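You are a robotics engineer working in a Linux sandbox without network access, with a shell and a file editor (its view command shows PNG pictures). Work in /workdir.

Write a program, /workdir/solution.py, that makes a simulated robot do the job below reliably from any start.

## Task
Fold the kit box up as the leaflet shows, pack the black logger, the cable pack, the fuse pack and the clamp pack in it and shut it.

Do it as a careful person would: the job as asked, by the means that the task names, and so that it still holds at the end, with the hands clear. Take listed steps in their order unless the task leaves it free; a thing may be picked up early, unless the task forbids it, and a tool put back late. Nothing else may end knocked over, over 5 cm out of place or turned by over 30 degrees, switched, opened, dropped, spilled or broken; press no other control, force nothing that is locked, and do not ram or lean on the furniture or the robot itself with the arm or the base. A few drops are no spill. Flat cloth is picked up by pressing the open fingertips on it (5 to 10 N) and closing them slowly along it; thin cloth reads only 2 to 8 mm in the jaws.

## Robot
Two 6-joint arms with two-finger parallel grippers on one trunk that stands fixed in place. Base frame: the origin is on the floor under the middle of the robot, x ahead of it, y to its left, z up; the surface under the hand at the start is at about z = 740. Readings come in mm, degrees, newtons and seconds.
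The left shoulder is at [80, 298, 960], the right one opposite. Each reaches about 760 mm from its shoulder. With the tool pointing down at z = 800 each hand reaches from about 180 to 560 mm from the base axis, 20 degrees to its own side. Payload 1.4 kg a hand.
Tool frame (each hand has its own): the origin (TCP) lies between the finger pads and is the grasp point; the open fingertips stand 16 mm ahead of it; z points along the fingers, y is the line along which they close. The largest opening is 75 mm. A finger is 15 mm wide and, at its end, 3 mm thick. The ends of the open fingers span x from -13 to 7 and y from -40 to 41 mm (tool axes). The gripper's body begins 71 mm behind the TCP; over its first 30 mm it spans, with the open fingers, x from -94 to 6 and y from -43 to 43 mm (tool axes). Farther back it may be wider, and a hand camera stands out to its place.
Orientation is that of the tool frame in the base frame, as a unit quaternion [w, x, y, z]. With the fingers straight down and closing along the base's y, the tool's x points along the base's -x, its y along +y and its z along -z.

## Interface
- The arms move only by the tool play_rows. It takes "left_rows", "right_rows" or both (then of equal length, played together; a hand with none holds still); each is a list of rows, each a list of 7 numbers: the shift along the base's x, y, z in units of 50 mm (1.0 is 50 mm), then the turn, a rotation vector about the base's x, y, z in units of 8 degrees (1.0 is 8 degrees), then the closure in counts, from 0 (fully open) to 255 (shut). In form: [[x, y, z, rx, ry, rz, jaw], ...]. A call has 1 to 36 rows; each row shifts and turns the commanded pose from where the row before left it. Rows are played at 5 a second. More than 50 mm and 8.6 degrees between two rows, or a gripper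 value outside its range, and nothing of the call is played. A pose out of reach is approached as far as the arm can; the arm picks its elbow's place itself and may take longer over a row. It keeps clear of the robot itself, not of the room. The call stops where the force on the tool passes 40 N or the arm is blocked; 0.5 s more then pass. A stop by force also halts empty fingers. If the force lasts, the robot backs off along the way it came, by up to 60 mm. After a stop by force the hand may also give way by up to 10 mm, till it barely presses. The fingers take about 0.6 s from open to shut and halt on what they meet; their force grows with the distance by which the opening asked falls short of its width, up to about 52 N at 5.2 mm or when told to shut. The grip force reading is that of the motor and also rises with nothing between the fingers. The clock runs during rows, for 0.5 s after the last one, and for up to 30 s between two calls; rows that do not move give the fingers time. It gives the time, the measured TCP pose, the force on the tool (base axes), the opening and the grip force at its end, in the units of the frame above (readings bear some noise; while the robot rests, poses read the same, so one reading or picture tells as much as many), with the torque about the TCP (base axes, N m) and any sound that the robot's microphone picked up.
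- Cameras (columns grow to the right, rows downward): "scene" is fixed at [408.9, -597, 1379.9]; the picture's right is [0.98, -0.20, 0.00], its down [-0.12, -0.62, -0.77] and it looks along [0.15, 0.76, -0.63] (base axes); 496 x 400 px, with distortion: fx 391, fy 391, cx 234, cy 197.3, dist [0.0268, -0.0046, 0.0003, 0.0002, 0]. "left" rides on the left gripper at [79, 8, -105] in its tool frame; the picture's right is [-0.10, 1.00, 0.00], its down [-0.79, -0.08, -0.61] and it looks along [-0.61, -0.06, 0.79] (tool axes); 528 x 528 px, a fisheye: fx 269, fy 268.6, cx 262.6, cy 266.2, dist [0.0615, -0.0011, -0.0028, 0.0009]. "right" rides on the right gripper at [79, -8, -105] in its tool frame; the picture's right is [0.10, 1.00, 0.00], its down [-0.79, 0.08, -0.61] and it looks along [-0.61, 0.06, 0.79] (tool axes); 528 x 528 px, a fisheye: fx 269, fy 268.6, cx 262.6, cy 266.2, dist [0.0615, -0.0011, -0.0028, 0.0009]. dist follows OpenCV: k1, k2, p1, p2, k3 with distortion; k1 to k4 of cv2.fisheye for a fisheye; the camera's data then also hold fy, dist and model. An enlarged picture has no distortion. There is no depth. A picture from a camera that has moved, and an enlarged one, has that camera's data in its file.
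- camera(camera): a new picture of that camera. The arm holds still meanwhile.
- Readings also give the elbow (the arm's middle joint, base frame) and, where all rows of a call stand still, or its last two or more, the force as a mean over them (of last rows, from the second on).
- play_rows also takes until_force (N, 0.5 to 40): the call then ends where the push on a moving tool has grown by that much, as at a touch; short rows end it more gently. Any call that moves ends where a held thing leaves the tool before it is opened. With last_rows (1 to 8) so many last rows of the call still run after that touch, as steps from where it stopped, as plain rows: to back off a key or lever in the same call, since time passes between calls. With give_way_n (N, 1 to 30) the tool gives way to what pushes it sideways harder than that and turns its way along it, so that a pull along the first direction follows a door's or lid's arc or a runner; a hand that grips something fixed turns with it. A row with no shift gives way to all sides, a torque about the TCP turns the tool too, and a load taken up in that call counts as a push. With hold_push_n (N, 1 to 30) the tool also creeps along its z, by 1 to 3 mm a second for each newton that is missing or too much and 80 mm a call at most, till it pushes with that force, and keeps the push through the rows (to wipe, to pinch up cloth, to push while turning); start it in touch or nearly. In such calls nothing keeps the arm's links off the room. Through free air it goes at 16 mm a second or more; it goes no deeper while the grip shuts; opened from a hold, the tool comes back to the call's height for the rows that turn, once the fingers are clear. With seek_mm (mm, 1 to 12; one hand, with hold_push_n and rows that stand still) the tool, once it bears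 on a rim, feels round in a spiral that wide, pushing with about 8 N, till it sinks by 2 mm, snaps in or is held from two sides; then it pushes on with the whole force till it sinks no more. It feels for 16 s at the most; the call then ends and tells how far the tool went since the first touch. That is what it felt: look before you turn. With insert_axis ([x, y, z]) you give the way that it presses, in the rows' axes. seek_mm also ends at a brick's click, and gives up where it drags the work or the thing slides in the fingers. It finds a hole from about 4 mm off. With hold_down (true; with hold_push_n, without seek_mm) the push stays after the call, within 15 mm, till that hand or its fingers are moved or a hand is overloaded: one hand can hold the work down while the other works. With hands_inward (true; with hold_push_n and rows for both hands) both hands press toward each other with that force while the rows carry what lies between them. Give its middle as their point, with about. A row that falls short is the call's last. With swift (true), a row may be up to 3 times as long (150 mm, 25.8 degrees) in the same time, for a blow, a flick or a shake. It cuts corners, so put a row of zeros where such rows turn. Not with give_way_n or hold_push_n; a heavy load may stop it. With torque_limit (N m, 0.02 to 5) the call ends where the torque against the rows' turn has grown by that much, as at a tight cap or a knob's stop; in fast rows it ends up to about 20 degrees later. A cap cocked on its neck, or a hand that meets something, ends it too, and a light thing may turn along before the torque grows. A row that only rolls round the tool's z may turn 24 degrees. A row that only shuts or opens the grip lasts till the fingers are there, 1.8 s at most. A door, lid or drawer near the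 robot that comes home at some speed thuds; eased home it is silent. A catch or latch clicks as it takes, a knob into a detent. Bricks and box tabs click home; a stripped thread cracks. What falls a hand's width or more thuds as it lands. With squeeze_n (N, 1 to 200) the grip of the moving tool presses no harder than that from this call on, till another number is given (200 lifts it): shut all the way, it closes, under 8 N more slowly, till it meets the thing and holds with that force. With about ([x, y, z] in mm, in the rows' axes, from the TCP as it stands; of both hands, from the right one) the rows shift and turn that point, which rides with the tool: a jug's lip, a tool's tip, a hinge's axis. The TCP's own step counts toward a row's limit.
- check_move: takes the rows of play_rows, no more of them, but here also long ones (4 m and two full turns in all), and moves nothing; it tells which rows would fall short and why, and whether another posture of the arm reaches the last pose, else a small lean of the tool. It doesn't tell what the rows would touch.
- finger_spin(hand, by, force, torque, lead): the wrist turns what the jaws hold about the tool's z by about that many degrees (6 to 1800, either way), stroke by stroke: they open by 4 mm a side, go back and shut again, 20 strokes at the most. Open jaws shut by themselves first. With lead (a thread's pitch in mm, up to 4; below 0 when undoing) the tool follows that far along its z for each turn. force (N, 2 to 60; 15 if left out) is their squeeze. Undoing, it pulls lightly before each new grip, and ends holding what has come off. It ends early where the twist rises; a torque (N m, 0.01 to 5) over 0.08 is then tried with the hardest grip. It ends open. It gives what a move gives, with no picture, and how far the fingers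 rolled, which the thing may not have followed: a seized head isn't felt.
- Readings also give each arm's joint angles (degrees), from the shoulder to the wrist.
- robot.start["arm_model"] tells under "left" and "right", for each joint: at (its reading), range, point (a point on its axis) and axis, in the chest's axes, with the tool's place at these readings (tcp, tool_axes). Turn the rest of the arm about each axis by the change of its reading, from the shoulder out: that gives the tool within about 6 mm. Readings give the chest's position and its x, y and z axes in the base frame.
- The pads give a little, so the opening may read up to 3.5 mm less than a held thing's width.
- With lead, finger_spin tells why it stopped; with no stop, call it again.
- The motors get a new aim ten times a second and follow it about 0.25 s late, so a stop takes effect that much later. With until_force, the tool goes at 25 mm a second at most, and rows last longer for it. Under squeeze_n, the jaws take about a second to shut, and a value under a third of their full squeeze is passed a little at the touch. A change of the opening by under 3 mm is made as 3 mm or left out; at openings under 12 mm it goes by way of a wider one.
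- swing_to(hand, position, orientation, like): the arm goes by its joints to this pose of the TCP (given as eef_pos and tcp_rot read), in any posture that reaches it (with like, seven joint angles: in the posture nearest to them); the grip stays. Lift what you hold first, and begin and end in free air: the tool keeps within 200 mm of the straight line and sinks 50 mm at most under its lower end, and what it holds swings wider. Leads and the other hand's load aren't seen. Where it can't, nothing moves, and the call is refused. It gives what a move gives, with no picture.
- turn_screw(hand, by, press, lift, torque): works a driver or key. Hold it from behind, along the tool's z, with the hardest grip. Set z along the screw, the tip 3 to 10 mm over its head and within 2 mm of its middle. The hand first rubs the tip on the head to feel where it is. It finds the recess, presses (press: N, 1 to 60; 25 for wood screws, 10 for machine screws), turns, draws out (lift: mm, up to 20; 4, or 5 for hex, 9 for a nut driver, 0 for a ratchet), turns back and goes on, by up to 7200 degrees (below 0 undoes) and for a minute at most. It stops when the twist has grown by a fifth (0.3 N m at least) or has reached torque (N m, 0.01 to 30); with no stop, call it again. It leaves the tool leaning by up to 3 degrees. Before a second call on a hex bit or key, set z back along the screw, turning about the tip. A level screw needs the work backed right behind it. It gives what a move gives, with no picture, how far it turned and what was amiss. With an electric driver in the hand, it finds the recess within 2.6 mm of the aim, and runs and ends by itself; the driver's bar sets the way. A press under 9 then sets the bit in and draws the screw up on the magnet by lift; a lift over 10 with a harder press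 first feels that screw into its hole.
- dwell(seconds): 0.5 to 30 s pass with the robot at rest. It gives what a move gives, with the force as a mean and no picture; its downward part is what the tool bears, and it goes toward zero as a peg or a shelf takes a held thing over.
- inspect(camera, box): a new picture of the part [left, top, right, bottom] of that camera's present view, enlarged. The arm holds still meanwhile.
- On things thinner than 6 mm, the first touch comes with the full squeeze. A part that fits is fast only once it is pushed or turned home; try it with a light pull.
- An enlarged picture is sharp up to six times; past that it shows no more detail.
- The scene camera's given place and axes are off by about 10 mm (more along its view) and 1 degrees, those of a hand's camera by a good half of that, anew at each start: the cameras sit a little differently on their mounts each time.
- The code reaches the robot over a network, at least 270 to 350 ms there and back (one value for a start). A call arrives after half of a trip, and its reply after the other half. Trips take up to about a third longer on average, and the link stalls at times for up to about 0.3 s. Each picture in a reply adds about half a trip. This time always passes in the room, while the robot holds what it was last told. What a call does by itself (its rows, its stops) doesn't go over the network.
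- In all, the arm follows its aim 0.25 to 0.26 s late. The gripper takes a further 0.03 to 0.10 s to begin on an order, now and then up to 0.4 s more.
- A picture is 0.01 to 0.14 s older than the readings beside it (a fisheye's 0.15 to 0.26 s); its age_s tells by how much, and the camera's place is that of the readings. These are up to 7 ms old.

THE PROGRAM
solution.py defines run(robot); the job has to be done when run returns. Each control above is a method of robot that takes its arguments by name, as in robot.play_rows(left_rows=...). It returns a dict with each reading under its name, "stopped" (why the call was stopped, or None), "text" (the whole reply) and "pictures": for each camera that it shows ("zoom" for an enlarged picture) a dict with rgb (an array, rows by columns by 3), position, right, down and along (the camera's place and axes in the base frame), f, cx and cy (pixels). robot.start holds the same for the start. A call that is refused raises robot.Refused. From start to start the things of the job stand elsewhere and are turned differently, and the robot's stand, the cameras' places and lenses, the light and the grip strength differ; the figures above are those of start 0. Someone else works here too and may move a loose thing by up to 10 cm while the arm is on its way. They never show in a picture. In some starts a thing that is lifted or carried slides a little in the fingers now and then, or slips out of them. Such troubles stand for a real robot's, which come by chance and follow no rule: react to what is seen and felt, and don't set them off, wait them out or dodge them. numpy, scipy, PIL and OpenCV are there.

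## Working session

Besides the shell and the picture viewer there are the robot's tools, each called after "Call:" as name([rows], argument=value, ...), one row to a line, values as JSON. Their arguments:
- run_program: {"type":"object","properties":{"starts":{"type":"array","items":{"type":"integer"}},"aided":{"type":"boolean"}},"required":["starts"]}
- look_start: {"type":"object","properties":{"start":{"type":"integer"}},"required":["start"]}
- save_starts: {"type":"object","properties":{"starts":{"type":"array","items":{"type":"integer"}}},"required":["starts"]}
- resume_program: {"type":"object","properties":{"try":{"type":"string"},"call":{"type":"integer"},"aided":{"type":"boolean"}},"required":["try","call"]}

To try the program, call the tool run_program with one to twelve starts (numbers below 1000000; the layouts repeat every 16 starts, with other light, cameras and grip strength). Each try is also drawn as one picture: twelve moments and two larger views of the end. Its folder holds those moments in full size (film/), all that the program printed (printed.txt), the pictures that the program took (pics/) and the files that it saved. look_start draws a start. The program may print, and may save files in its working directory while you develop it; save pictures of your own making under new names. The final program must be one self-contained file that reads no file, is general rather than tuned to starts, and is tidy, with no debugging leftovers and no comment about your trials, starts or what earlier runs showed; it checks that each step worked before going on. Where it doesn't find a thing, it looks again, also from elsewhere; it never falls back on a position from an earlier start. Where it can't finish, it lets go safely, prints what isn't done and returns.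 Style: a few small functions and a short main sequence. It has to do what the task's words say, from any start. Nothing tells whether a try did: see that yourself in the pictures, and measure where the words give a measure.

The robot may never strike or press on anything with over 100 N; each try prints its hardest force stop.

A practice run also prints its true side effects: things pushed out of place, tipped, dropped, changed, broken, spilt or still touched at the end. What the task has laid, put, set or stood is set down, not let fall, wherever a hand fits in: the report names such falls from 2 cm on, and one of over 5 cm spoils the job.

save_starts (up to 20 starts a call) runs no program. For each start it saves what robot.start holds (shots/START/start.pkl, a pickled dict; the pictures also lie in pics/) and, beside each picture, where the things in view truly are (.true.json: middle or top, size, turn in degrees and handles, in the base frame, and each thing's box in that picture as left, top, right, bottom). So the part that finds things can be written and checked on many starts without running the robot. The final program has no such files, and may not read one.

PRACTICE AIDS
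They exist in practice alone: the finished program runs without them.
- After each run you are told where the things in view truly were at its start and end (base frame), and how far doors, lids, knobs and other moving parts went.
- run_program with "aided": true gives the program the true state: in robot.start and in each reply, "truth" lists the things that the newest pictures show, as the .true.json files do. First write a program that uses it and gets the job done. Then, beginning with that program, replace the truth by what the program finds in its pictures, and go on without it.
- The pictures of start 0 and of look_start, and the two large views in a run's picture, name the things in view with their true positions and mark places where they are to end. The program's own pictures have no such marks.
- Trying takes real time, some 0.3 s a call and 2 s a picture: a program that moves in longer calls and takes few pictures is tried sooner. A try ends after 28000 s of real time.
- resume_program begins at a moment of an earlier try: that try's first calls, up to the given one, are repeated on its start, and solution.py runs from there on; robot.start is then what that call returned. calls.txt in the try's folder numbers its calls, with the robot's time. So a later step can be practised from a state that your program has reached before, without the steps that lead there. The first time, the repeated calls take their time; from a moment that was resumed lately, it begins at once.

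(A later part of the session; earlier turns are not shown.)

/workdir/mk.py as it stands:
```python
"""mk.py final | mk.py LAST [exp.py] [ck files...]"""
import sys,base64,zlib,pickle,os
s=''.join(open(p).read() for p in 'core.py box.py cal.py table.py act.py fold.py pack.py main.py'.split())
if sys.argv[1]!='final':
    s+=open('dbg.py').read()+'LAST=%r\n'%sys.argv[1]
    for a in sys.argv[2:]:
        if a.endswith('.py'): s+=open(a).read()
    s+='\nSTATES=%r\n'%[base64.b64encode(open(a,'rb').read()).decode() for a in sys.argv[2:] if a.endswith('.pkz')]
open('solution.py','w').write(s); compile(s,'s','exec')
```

```bash
cd /workdir && wc -l core.py box.py cal.py table.py act.py fold.py pack.py main.py dbg.py mk.py && cat core.py
```

```text
  366 core.py
  207 box.py
  101 cal.py
   94 table.py
  121 act.py
  346 fold.py
  214 pack.py
  187 main.py
  122 dbg.py
    9 mk.py
 1767 total
from contextlib import contextmanager, suppress
from itertools import product

import cv2
import numpy as np
from scipy.ndimage import map_coordinates
from scipy.spatial.transform import Rotation

TABLE = 740.0
HANDS = ("left", "right")
X, Y, Z = np.eye(3)
DOWN = np.diag([-1.0, 1.0, -1.0])
TIP = 16.0
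OPEN = 75.0


class Trouble(Exception):
    """A step could not be done."""


# ---------------------------------------------------------------- geometry

def vec(*v):
    return np.array(v, float)


def unit(v):
    return np.asarray(v, float) / np.linalg.norm(v)


def sin(a):
    return np.sin(np.radians(a))


def cos(a):
    return np.cos(np.radians(a))


def rot(v):
    """Rotation matrix of a rotation vector in degrees."""
    return cv2.Rodrigues(np.radians(np.asarray(v, float)))[0]


def rotvec(R):
    return np.degrees(cv2.Rodrigues(np.ascontiguousarray(R))[0].ravel())


def frame(p=(0, 0, 0), R=np.eye(3)):
    T = np.eye(4)
    T[:3, :3], T[:3, 3] = R, p
    return T


def inverse(T):
    return frame(-T[:3, :3].T @ T[:3, 3], T[:3, :3].T)


def apply(T, P):
    return np.asarray(P, float) @ T[:3, :3].T + T[:3, 3]


def turn_about(point, v):
    R = rot(v)
    return frame(point - R @ point, R)


def nudge(x):
    return frame(x[:3], rot(x[3:6]))


def gap(A, B):
    """Shift and turn that take frame A to frame B."""
    return np.r_[B[:3, 3] - A[:3, 3], rotvec(B[:3, :3] @ A[:3, :3].T)]


def blend(A, B, t):
    d = gap(A, B) * t
    return frame(A[:3, 3] + d[:3], rot(d[3:]) @ A[:3, :3])


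def tool(point, along, camera_side, at=(0, 0, 0)):
    """Fingertip frame that points `along` and has its own point `at` on `point`."""
    z = unit(along)
    x = unit(camera_side - z * (z @ camera_side))
    R = np.c_[x, np.cross(z, x), z]
    return frame(point - R @ np.asarray(at, float), R)


def steps(start, end, size=5):
    return np.linspace(start, end, int(abs(end - start) / size) + 2)


def yaw_of(T):
    return np.degrees(np.arctan2(T[1, 0], T[0, 0]))


def on_table(x, y, yaw=0):
    return frame((x, y, TABLE), rot(Z * yaw))


def levelled(T):
    return on_table(T[0, 3], T[1, 3], yaw_of(T))


def raised(T, height):
    return frame(Z * height) @ T


def at_height(T, height):
    return raised(T, max(0, TABLE + height - T[2, 3]))


def backed(T, distance):
    return T @ frame(-Z * distance)


def minimise(misses, x):
    """Least squares that gives little weight to misses of more than a few units."""
    for scale in (100, 10, 3):
        r = misses(x)
        J = np.stack([misses(x + 0.02 * e) - r for e in np.eye(len(x))], 1) / 0.02
        step = np.zeros(len(x))
        for _ in range(5):
            w = 1 / (1 + ((r + J @ step) / scale) ** 2)
            step = -np.linalg.solve(J.T @ (J * w[:, None]), J.T @ (w * r))
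        x = x + step
    return x


# ---------------------------------------------------------------- arms

class Arm:
    """Kinematics of one arm. All its frames have their origin between the fingertips."""

    SLIP = vec(0.47, 0.6, 1.0, 1.2, 1.05, 0.8)
    SAG = vec(0, 0.3, 0, 0.1, 0, 0)
    STIFF = np.radians(vec(88, 88, 88, 16, 16, 16))
    PLAY = 0.11

    def __init__(self, name, start):
        model, chest = start["arm_model"][name], vec(*start["chest position"])
        used = [0, 1, 3, 4, 5, 6]
        self.name = name
        self.home = np.array(model["at"])[used]
        self.limits = np.array(model["range"])[used] + [2.5, -2.5]
        self.points = np.array(model["point"])[used] + chest
        self.axes = np.array([unit(model["axis"][j]) for j in used])
        axes = np.array(model["tool_axes"])
        self.rest = tool(chest + model["tcp"], axes[2], axes[0], (0, 0, -TIP))
        self.offsets = np.zeros(6)
        self.push, self.way = np.zeros(3), np.zeros(6)
        self.blind = np.zeros(start["pictures"][name]["rgb"].shape[:2], "u1")
        self.read(start)
        self.aim = self.plan = self.q
        self.jaw = self.width
        self.mount = inverse(self.forward(self.q)) @ camera_frame(start["pictures"][name])

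    def read(self, reply):
        self.q = np.array(reply[self.name + "_joint angles"])[[0, 1, 3, 4, 5, 6]]
        self.width = reply[self.name + "_gripper_width"]

    def chain(self, q):
        T, points, axes = np.eye(4), [], []
        for point, axis, angle in zip(self.points, self.axes, q - self.home):
            points.append(apply(T, point))
            axes.append(T[:3, :3] @ axis)
            T = T @ turn_about(point, axis * angle)
        return T @ self.rest, np.array(points), np.array(axes)

    def forward(self, q):
        return self.chain(q)[0]

    def jacobian(self, q):
        T, points, axes = self.chain(q)
        return T, np.vstack([np.radians(np.cross(axes, T[:3, 3] - points)).T, axes.T])

    def lead(self):
        """How much of each joint's friction its command takes up, and which way."""
        return np.clip((self.aim + self.SAG - self.q) / self.friction(self.q), -1, 1)

    def link_angles(self):
        """Joint angles of the links: the readings less the play in the gears."""
        return self.q - self.PLAY * self.lead()

    def pose(self):
        return self.forward(self.link_angles() + self.offsets)

    def place(self):
        """Where the hand is, or where it was sent if it is pressing and so bent."""
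        return self.forward(self.plan + self.offsets) if self.push.any() else self.pose()

    def solve(self, T, q):
        """Joint readings near q that put the fingertips at T, and the miss in mm."""
        weight = vec(1, 1, 1, 2, 2, 2)
        for _ in range(40):
            now, J = self.jacobian(q + self.offsets)
            miss, J = gap(now, T) * weight, J * weight[:, None]
            stuck = np.zeros(6, bool)
            for _ in range(2):
                K = J * ~stuck
                step = np.linalg.solve(K.T @ K + 0.02 * np.eye(6), K.T @ miss)
                stuck = ((q <= self.limits[:, 0]) & (step < 0)) | ((q >= self.limits[:, 1]) & (step > 0))
                if not stuck.any():
                    break
            q = np.clip(q + step * min(1, 15 / max(abs(step).max(), 1e-9)), *self.limits.T)
            if abs(step).max() < 0.02:
                break
        return q, np.linalg.norm(gap(self.forward(q + self.offsets), T) * weight)

    def posture(self, T):
        """Joint readings for T, found from the usual elbow-up posture."""
        d = T[:3, 3] - self.points[0]
        swing = np.degrees(np.arctan2(d[1], d[0])) * self.axes[0, 2]
        return self.solve(T, vec(swing, 35, 85, 55, 90, 0))

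    def path(self, stops, step, turn):
        """Joint readings, jaw opening and push for each row along the stops.

        A hand that is pressing goes on from where it was sent, since its links are bent."""
        if not self.push.any():
            self.plan = self.q
            self.way = self.lead()
        q, T, jaw, push = self.plan, self.forward(self.plan + self.offsets), self.jaw, self.push
        rows = []
        for stop in stops:
            d = gap(T, stop.pose)
            n = max(1, int(np.ceil(max(np.linalg.norm(d[:3]) / step, np.linalg.norm(d[3:]) / turn))))
            q0, q1 = q, self.posture(stop.pose)[0] if stop.free else None
            jaw0, jaw = jaw, jaw if stop.jaw is None else stop.jaw
            if stop.free:
                n = max(n, int(abs(q1 - q0).max() / 7) + 1)
            for t in np.arange(1, n + 1) / n:
                q = q0 + t * (q1 - q0) if stop.free else self.solve(blend(T, stop.pose, t), q)[0]
                rows.append((q, jaw0 + t * (jaw - jaw0), push + t * (stop.push - push)))
            T, push = stop.pose, stop.push
        self.push = push
        return rows

    def friction(self, q):
        """How far each joint's command has to lead it. The shoulder's friction grows with the reach."""
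        points = self.chain(q)[1]
        return self.SLIP + vec(0, np.linalg.norm((points[4] - points[1])[:2]) / 330, 0, 0, 0, 0)

    def aims(self, path):
        """Joint commands that lead the wanted angles by the joints' friction and load."""
        out = []
        for q, jaw, push in path:
            moving = abs(q - self.plan) > 0.1
            self.way = np.where(moving, np.sign(q - self.plan), self.way * 0.7)
            self.plan = np.where(moving, q, self.plan)
            torque = np.degrees(self.jacobian(q)[1][:3].T @ push) / 1000
            lead = np.where(moving | (abs(torque) < 0.02), self.way, np.tanh(torque / self.STIFF))
            out.append((q - self.SAG + lead * self.friction(q) + torque / self.STIFF, jaw))
        return out

    def rows(self, aims):
        """Rows for play_rows, split where one would be too long."""
        tcp, out = frame((0, 0, -TIP)), []
        for q, jaw in aims:
            d = gap(self.forward(self.aim) @ tcp, self.forward(q) @ tcp)
            n = int(max(np.linalg.norm(d[:3]) / 49, np.linalg.norm(d[3:]) / 8.4)) + 1
            counts = float(np.clip(255 * (1 - jaw / OPEN), 0, 255))
            out.append([[*map(float, d / n / [50, 50, 50, 8, 8, 8]), counts]] * n)
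            self.aim, self.jaw = q, jaw
        return out


class Stop:
    """A place on a hand's way: its frame, jaw opening and the force that it exerts there."""

    def __init__(self, pose, jaw=None, push=(0, 0, 0), free=False):
        self.pose, self.jaw, self.push, self.free = pose, jaw, np.asarray(push, float), free


class Body:
    """Both arms and the calls that move them."""

    def __init__(self, robot):
        self.robot = robot
        self.arms = {h: Arm(h, robot.start) for h in HANDS}
        self.reply = robot.start
        self.clicks = 0

    def play(self, aims, **options):
        count = max(len(a) for a in aims.values())
        groups = {h: self.arms[h].rows(a + a[-1:] * (count - len(a))) for h, a in aims.items()}
        rows = {h: [] for h in aims}
        for i in range(count):
            n = max(len(g[i]) for g in groups.values())
            for h, g in groups.items():
                rows[h] += [[v * len(g[i]) / n for v in g[i][0][:6]] + g[i][0][6:]] * n
        total = len(next(iter(rows.values())))
        for i in range(0, total, 36):
            self.reply = self.robot.play_rows(**{h + "_rows": r[i:i + 36] for h, r in rows.items()}, **options)
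            self.clicks += "".join(line for line in self.reply["text"].splitlines() if "heard" in line).count("click")
            for arm in self.arms.values():
                arm.read(self.reply)
            if self.reply["stopped"] or "out of reach" in self.reply["text"]:
                why = self.reply["stopped"] or "a pose was out of reach"
                for hand in HANDS:
                    self.resync(hand)
                raise Trouble(why)

    def move(self, ways, step=30, turn=6, rest=1, **options):
        """Take each named hand along its stops."""
        aims = {h: self.arms[h].aims(self.arms[h].path(stops, step, turn)) for h, stops in ways.items()}
        self.play({h: a + a[-1:] * rest for h, a in aims.items()}, **options)

    def resync(self, hand):
        """Command the pose that the hand has, so that its command is known exactly."""
        arm = self.arms[hand]
        arm.aim, arm.push, tcp = arm.q, np.zeros(3), arm.forward(arm.q) @ frame(-Z * TIP)
        quaternion = np.roll(Rotation.from_matrix(tcp[:3, :3]).as_quat(), 1)
        with suppress(self.robot.Refused):
            self.reply = self.robot.swing_to(hand=hand, position=tcp[:3, 3].tolist(), orientation=quaternion.tolist(),
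                                             like=self.reply[hand + "_joint angles"])
        arm.read(self.reply)

    def picture(self, hand):
        return dict(self.robot.camera(camera=hand)["pictures"][hand], hand=hand, q=self.arms[hand].link_angles())

    def eye(self, shot):
        """Where the hand camera stood for this picture."""
        arm = self.arms[shot["hand"]]
        return arm.forward(shot["q"] + arm.offsets) @ arm.mount


# ---------------------------------------------------------------- pictures

def camera_frame(shot):
    return tool(vec(*shot["position"]), vec(*shot["along"]), vec(*shot["right"]))


def project(shot, P):
    """Pixels of points that are given in the camera's own frame."""
    r = np.hypot(P[..., 0], P[..., 1]) + 1e-9
    t = np.arctan2(r, P[..., 2])
    s = t * np.polyval(np.r_[np.array(shot["dist"])[::-1], 1], t * t) / r
    return np.stack([shot["cx"] + shot["f"] * P[..., 0] * s, shot["cy"] + shot["fy"] * P[..., 1] * s], -1)


def sample(image, xy):
    return map_coordinates(image, [xy[..., 1], xy[..., 0]], order=1)


def balanced(shot):
    """The picture scaled so that the table reads white."""
    rgb = shot["rgb"].astype("f4")
    level = rgb.sum(2)
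    bright = rgb[level >= np.percentile(level, 80)]
    tint = (bright[:, 0] - bright[:, 2]) / bright.sum(1)
    return rgb / np.median(bright[tint <= np.percentile(tint, 30)], 0)


def in_lens(shot, xy):
    return (np.hypot(xy[..., 0] - shot["cx"], xy[..., 1] - shot["cy"]) < 288) & (xy.min(-1) > 1) & (xy.max(-1) < 526)


def top_view(body, shot, xs, ys, height=0):
    """The picture laid out on a level plane (rows along x, columns along y), and where it shows that plane."""
    P = np.stack([*np.meshgrid(xs, ys, indexing="ij"), np.full((len(xs), len(ys)), TABLE + height)], -1)
    xy = project(shot, apply(inverse(body.eye(shot)), P)).astype("f4")
    hidden = cv2.remap(body.arms[shot["hand"]].blind, xy, None, cv2.INTER_NEAREST)
    return cv2.remap(balanced(shot), xy, None, cv2.INTER_LINEAR), in_lens(shot, xy) & (hidden == 0)
```

```bash
cd /workdir && cat box.py cal.py
```

```text
# ---------------------------------------------------------------- the box

CARD = 3.0
NEAR, FAR = -1, 1


def both_halves(half):
    return half + [(-x, y) for x, y in half[::-1]]


def panel_table():
    """For each panel: its parent, the way out from its crease, the crease's distance, its outline."""
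    panels = {
        "base": (None, Y, 0, both_halves([(91.4, 86.5), (91.4, -86.5)])),
        "front": ("base", Y, 86.5, both_halves([(93.1, 135.6), (93.1, 86.5)])),
        "top": ("front", Y, 135.6, both_halves([(89.2, 142.5), (93.1, 135.6)])),
        "inner": ("top", Y, 142.5, both_halves([(32, 189.9), (35, 193.2), (65, 193.2), (68, 189.9), (86.1, 189.9),
                                                (89, 142.5)])),
        "back": ("base", -Y, 86.5, both_halves([(92, -86.5), (92, -135.5)])),
        "lid": ("back", -Y, 135.5, both_halves([(88, -135.5), (88, -298.6)])),
        "flap": ("lid", -Y, 298.6, both_halves([(83.2, -298.6), (70.7, -341.2)]))}
    for s in (NEAR, FAR):
        for name, parent, out, crease, outline in (
                ("side", "base", X * s, 91.4, [(91.4, 84.3), (140.8, 84.3), (140.8, -84.3), (91.4, -84.3)]),
                ("front ear", ("side", s), Y, 83.2, [(95, 143.9), (128.8, 143.9), (139, 123.7), (139, 83.2), (95, 83.2)]),
                ("back ear", ("side", s), -Y, 83.2,
                 [(95.3, -83.2), (139.1, -83.2), (139.1, -120.6), (129.3, -140), (95.3, -140)]),
                ("wing", "lid", X * s, 87, [(87, -142.3), (96, -144), (104, -149.7), (114.4, -162), (128.6, -186.9),
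                                            (128.6, -277.5), (87, -293.8)])):
            panels[name, s] = (parent, out, crease, [(x * s, y) for x, y in outline][::s])
    return panels


PANELS = panel_table()


def rim(outline):
    """Points round an outline on both faces of the card, and a millimetre along the rim from each."""
    corners, points = np.array(outline, float), []
    for a, b in zip(corners, np.roll(corners, -1, 0)):
        n = int(np.linalg.norm(b - a) / 7) + 1
        points += [(p, p + unit(b - a)) for p in a + np.outer((np.arange(n) + 0.5) / n, b - a)]
    points = np.array(points)
    return np.stack([np.dstack([points, np.full(points.shape[:2], z)]) for z in (0, CARD)], 1)


RIMS = {name: rim(panel[3]) for name, panel in PANELS.items()}
CUTS = np.cumsum([len(r) for r in RIMS.values()])[:-1]


class Box:
    """Where the box stands and how far each crease is bent.

    Its own x runs away from the robot and its y toward the front wall. Points are named by
    where they lie on the flat blank."""

    def __init__(self, pose, angles=None):
        self.pose = pose
        self.angles = dict(angles or dict.fromkeys(PANELS, 0.0))

    def bent(self, angles):
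        return Box(self.pose, {**self.angles, **angles})

    def frames(self):
        frames = {None: self.pose}
        for name, (parent, out, crease, _) in PANELS.items():
            axis = vec(out[1], -out[0], 0)
            frames[name] = frames[parent] @ turn_about(out * crease + Z * CARD / 2, axis * self.angles[name])
        return frames

    def at(self, x, y, z, panel="base"):
        return apply(self.frames()[panel], (x, y, z))

    def way(self, x, y, z, panel="base"):
        return self.frames()[panel][:3, :3] @ vec(x, y, z)

    def rims(self):
        frames = self.frames()
        return np.concatenate([apply(frames[name], RIMS[name]) for name in PANELS])

    def changed(self, x, creases):
        return Box(self.pose @ nudge(x), {**self.angles, **{c: self.angles[c] + d for c, d in zip(creases, x[6:])}})


def silhouette(pixels, shape, scale=1.0):
    mask = np.zeros(shape, "u1")
    for part in np.split(np.round(pixels[:, :, 0] * scale * 8).astype("i4"), CUTS):
        for face in (0, 1):
            cv2.fillPoly(mask, [np.ascontiguousarray(part[:, face])], 1, shift=3)
    return mask


def card_votes(rgb):
    """1 for bare card, -1 for what is plainly something else, 0 where it is too dark to tell."""
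    red, green, blue = np.moveaxis(rgb, -1, 0)
    brown = ((red - blue) > 0.11 * rgb.sum(-1)) & (red > green) & (blue > 0.3 * red)
    return np.where(brown, 1.0, -1.0).astype("f4") * (rgb.max(-1) > 0.33)


def overlap(shot, eye, box):
    """How well the model covers the card in a picture."""
    if "votes" not in shot:
        shot["votes"] = cv2.resize(card_votes(balanced(shot)), None, fx=0.5, fy=0.5, interpolation=cv2.INTER_AREA)
    pixels = project(shot, apply(inverse(eye), box.rims())) - 0.5
    return float((silhouette(pixels, shot["votes"].shape, 0.5) * shot["votes"]).sum())


def edge_misses(shot, pixels, reach):
    """For the model's silhouette: which rim points make it, their normals, and how far off the real edge lies."""
    rgb = balanced(shot)
    brown, light = cv2.GaussianBlur(rgb[..., 0] - rgb[..., 2], (0, 0), 0.7), rgb.mean(2)
    mask, along = silhouette(pixels, light.shape).astype("f4"), pixels[:, 0, 1] - pixels[:, 0, 0]
    out = along[:, ::-1] * [1, -1] / (np.linalg.norm(along, axis=1)[:, None] + 1e-9)
    middle = pixels[:, :, 0].mean(1)
    out *= np.sign(sample(mask, middle - 7 * out) - sample(mask, middle + 7 * out) + 1e-3)[:, None]
    i, face = np.arange(len(out)), (((pixels[:, 1, 0] - pixels[:, 0, 0]) * out).sum(1) > 0).astype(int)
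    xy = pixels[i, face, 0]
    edge = in_lens(shot, xy) & (sample(mask, xy + 2 * out) + sample(mask, xy + 6 * out) < 0.5)
    edge &= (sample(mask, xy - 4 * out) > 0.5) & (np.linalg.norm(along, axis=1) > 0.15)
    s = np.arange(-reach - 4, reach + 4.1, 0.5)
    line = xy[:, None] + s[:, None] * out[:, None]
    profile = sample(brown, line)
    drop = (profile[:, 6:-10] - profile[:, 10:-6]) * (sample(light, line)[:, 16:] > 0.4)
    k = drop[:, 1:-1].argmax(1) + 1
    a, b, c = drop[i, k - 1], drop[i, k], drop[i, k + 1]
    miss = s[8:-8][k] + 0.25 * np.clip((a - c) / (a - 2 * b + c - 1e-9), -1, 1)
    use = edge & (b > 0.06)
    return (i[use], face[use], 0), out[use], miss[use], int(edge.sum())


def fit_edges(views, box, creases, doubt, reaches):
    """Fit the box's place and these creases to its edges. `doubt` is how far each may be off.

    Gives the box, the number of rim points that met an edge and of those in view, and the covariance."""
    total, prior = np.zeros(len(doubt)), np.diag(1 / np.asarray(doubt, float) ** 2)
    for reach in np.repeat(reaches, 2):
        rims = [box.changed(x, creases).rims() for x in np.vstack([0 * total, 0.02 * np.eye(len(total))])]
        J, misses, in_view = [], [], 0
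        for shot, eye in views:
            pixels = project(shot, apply(inverse(eye), np.array(rims)))
            index, out, miss, count = edge_misses(shot, pixels[0], reach)
            J.append(np.stack([((p[index] - pixels[0][index]) * out).sum(1) / 0.02 for p in pixels[1:]], 1))
            misses.append(miss)
            in_view += count
        J, misses, x = np.vstack(J), np.concatenate(misses), 0 * total
        for _ in range(6):
            w = 1 / (1 + ((misses - J @ x) * 4 / reach) ** 2) ** 2
            x = np.linalg.solve(J.T @ (J * w[:, None]) + prior, J.T @ (w * misses) - prior @ total)
        box, total = box.changed(x, creases), total + x
    good = abs(misses - J @ x) < 1.2
    return box, int(good.sum()), in_view, np.linalg.inv(J[good].T @ J[good] / 0.4 ** 2 + prior)


def search(views, box, ranges, shift):
    """Bring the model near to what the pictures show by trying out places and angles."""
    def score(b):
        return sum(overlap(shot, eye, b) for shot, eye in views) - 0.5 * sum(abs(b.angles[c] - expected[c]) for c in ranges)

    def bends(name):
        """The box with this crease at each angle, and again with the next crease making up for it."""
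        child = next((c for c in ranges if PANELS[c][0] == name and (PANELS[c][1] == PANELS[name][1]).all()), None)
        for angle in steps(*ranges[name], 4):
            yield box.bent({name: angle})
            if child:
                yield box.bent({name: angle, child: np.clip(box.angles[child] + box.angles[name] - angle, *ranges[child])})

    expected = box.angles
    for size in (shift, shift / 2, 6, 3):
        for axis in np.eye(6)[[0, 1, 5, 0, 1]] * [1, 1, 1, 1, 1, 0.35]:
            box = max((box.changed(axis * d, ()) for d in np.linspace(-size, size, 9)), key=score)
        for name in ranges:
            box = max(bends(name), key=score)
    return box


def track(body, box, shots, ranges=None, enough=0.6):
    """Update the box from pictures if the model meets `enough` of its edges in them.

    `ranges` bounds the creases that may have moved much."""
    views, ranges = [(shot, body.eye(shot)) for shot in shots], ranges or {}
    creases = [c for c in PANELS if c in ranges or abs(box.angles[c]) > 2]
    doubt = [50, 50, 0.3, 0.1, 0.1, 20] + [10 if c in ranges else 3 for c in creases]
    for shift in (16, 120):
        found, good, in_view, _ = fit_edges(views, search(views, box, ranges, shift), creases, doubt, (10, 6, 4))
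        if good > max(25, enough * in_view):
            box.pose, box.angles = levelled(found.pose), found.angles
            return True
    return False


def find_blank(body, shots):
    """Rough place of the flat blank, from its brown shape on the table."""
    cell = 5
    xs, ys = np.arange(0, 900, cell), np.arange(-600, 700, cell)
    votes = np.zeros((len(xs), len(ys)), "f4")
    for shot in shots:
        rgb, inside = top_view(body, shot, xs, ys)
        votes += card_votes(rgb) * inside
    best = (-np.inf,)
    for yaw in range(-180, 180, 3):
        shape = silhouette(Box(frame(R=rot(Z * yaw))).rims()[..., 1::-1] / cell + 75, (151, 151))
        score = cv2.filter2D(votes, -1, shape.astype("f4"), borderType=cv2.BORDER_CONSTANT)
        i, j = np.unravel_index(score.argmax(), score.shape)
        best = max(best, (score[i, j], xs[i], ys[j], yaw))
    return Box(frame((best[1], best[2], TABLE), rot(Z * best[3])))


# ---------------------------------------------------------------- calibration

FINGERTIPS = np.array([[6.5, -39.6, 0], [6.5, 39.6, 0]])


def brightest(shots):
    """Each pixel at its brightest. Only the gripper stays dark."""
    return np.max([balanced(s).mean(2) for s in shots], 0)


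def fingertips(shots, mount):
    """Pixels of the two open fingertips."""
    gray, found = brightest(shots), []
    for x0, y0 in project(shots[0], apply(inverse(mount), FINGERTIPS)).astype(int) - 35:
        part = gray[y0:y0 + 85, x0:x0 + 70]
        level = (np.percentile(part[-12:], 10) + np.median(part[:30])) / 2
        dark = cv2.resize(part, None, fx=4, fy=4, interpolation=cv2.INTER_CUBIC) < level
        labels = cv2.connectedComponents(dark.astype("u1"))[1]
        rows, columns = np.nonzero(labels == np.bincount(labels[-1][labels[-1] > 0]).argmax())
        found.append([x0 + (columns[rows < rows.min() + 8].mean() + 0.5) / 4 - 0.5, y0 + rows.min() / 4 - 0.5])
    return np.array(found)


def whitening(seen, spread):
    """Weights for the miss of a camera's frame, from the spread of the blank's fit and the arm's own scatter."""
    J = np.stack([gap(np.eye(4), inverse(seen) @ nudge(0.01 * e) @ seen) for e in np.eye(6)], 1) / 0.01
    return np.linalg.cholesky(np.linalg.inv(J @ spread @ J.T + np.diag([1.0] * 3 + [0.2 ** 2] * 3))).T


def calibrate(body, shots, blank):
    """Fit joint offsets, camera mounts and the blank's place to pictures of the blank."""
    arms = [body.arms[h] for h in HANDS]
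    tips = [fingertips([s for s in shots if s["hand"] == a.name], a.mount) for a in arms]
    lens = [next(s for s in shots if s["hand"] == a.name) for a in arms]
    views = [s for s in shots if s["count"] > 60]
    whiten = [whitening(s["seen"], s["spread"]) for s in views]
    prior = np.r_[np.tile([1, 2, 2, 3, 3, 3, 6, 6, 6, 0.6, 0.6, 0.6], 2), 1e3, 1e3, 1, 1e3]

    def place(x):
        return blank @ nudge(np.r_[x[24:27], 0, 0, x[27]])

    def misses(x):
        mounts = [a.mount @ nudge(x[12 * i + 6:]) for i, a in enumerate(arms)]
        out = [x / prior]
        for i in (0, 1):
            out.append((project(lens[i], apply(inverse(mounts[i]), FINGERTIPS)) - tips[i]).ravel() / 0.4)
        for shot, W in zip(views, whiten):
            i = HANDS.index(shot["hand"])
            eye = arms[i].forward(shot["q"] + x[12 * i:12 * i + 6]) @ mounts[i]
            out.append(W @ gap(np.eye(4), inverse(place(x) @ shot["seen"]) @ eye))
        return np.concatenate(out)

    x = minimise(misses, np.zeros(28))
    for i, arm in enumerate(arms):
        arm.offsets, arm.mount = x[12 * i:12 * i + 6], arm.mount @ nudge(x[12 * i + 6:])
    return place(x)


def side_of(hand):
    return 1 if hand == "left" else -1


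def parked(hand):
    return tool(vec(290, 270 * side_of(hand), 950), -Z, -X)


def tour(body, hand):
    """Pictures from postures that turn each of the arm's joints both ways."""
    s, shots = side_of(hand), []
    for x, y, height, forward, sideways, roll in (
            (330, 130, 130, 0, 0, 75), (400, 20, 110, 25, 15, 20), (480, 100, 130, 30, -20, -50),
            (460, 200, 100, 5, 20, 40), (330, 210, 150, -10, -20, -70), (360, 60, 90, 15, -25, -20),
            (380, 280, 170, 15, 10, 0)):
        place = vec(x, y * s, TABLE + height)
        d = place - body.arms[hand].points[0]
        R = rot(Z * np.degrees(np.arctan2(d[1], d[0]))) @ rot((sideways * s, -forward, 0)) @ rot(Z * roll * s) @ DOWN
        body.move({hand: [Stop(frame(place, R), free=True)]}, step=45, turn=8, rest=2)
        shots.append(body.picture(hand))
    body.move({hand: [Stop(parked(hand), free=True)]}, step=45, turn=8, rest=2)
    return shots + [body.picture(hand)]


def survey(body):
    """Look at the table from many sides, find the blank and the packs, and calibrate both arms on the blank."""
    shots = [dict(body.robot.start["pictures"][h], hand=h, q=body.arms[h].q) for h in HANDS]
    for hand in HANDS:
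        body.resync(hand)
    body.move({h: [Stop(parked(h), OPEN)] for h in HANDS})
    for hand in HANDS:
        shots += tour(body, hand)
        gripper = brightest([s for s in shots if s["hand"] == hand]) < 0.42
        body.arms[hand].blind = cv2.dilate(gripper.astype("u1"), np.ones((9, 9), "u1"))
    box = find_blank(body, shots)
    for shot in shots:
        eye = body.eye(shot)
        found, shot["count"], _, shot["spread"] = fit_edges([(shot, eye)], box, (), [30] * 3 + [6] * 3, (30, 18, 10, 5, 3))
        shot["seen"] = inverse(found.pose) @ eye
    if sum(shot["count"] > 60 for shot in shots) < 8:
        raise Trouble("the flat box was not found")
    box.pose = calibrate(body, shots, box.pose)
    return box, Table(body, shots)
```

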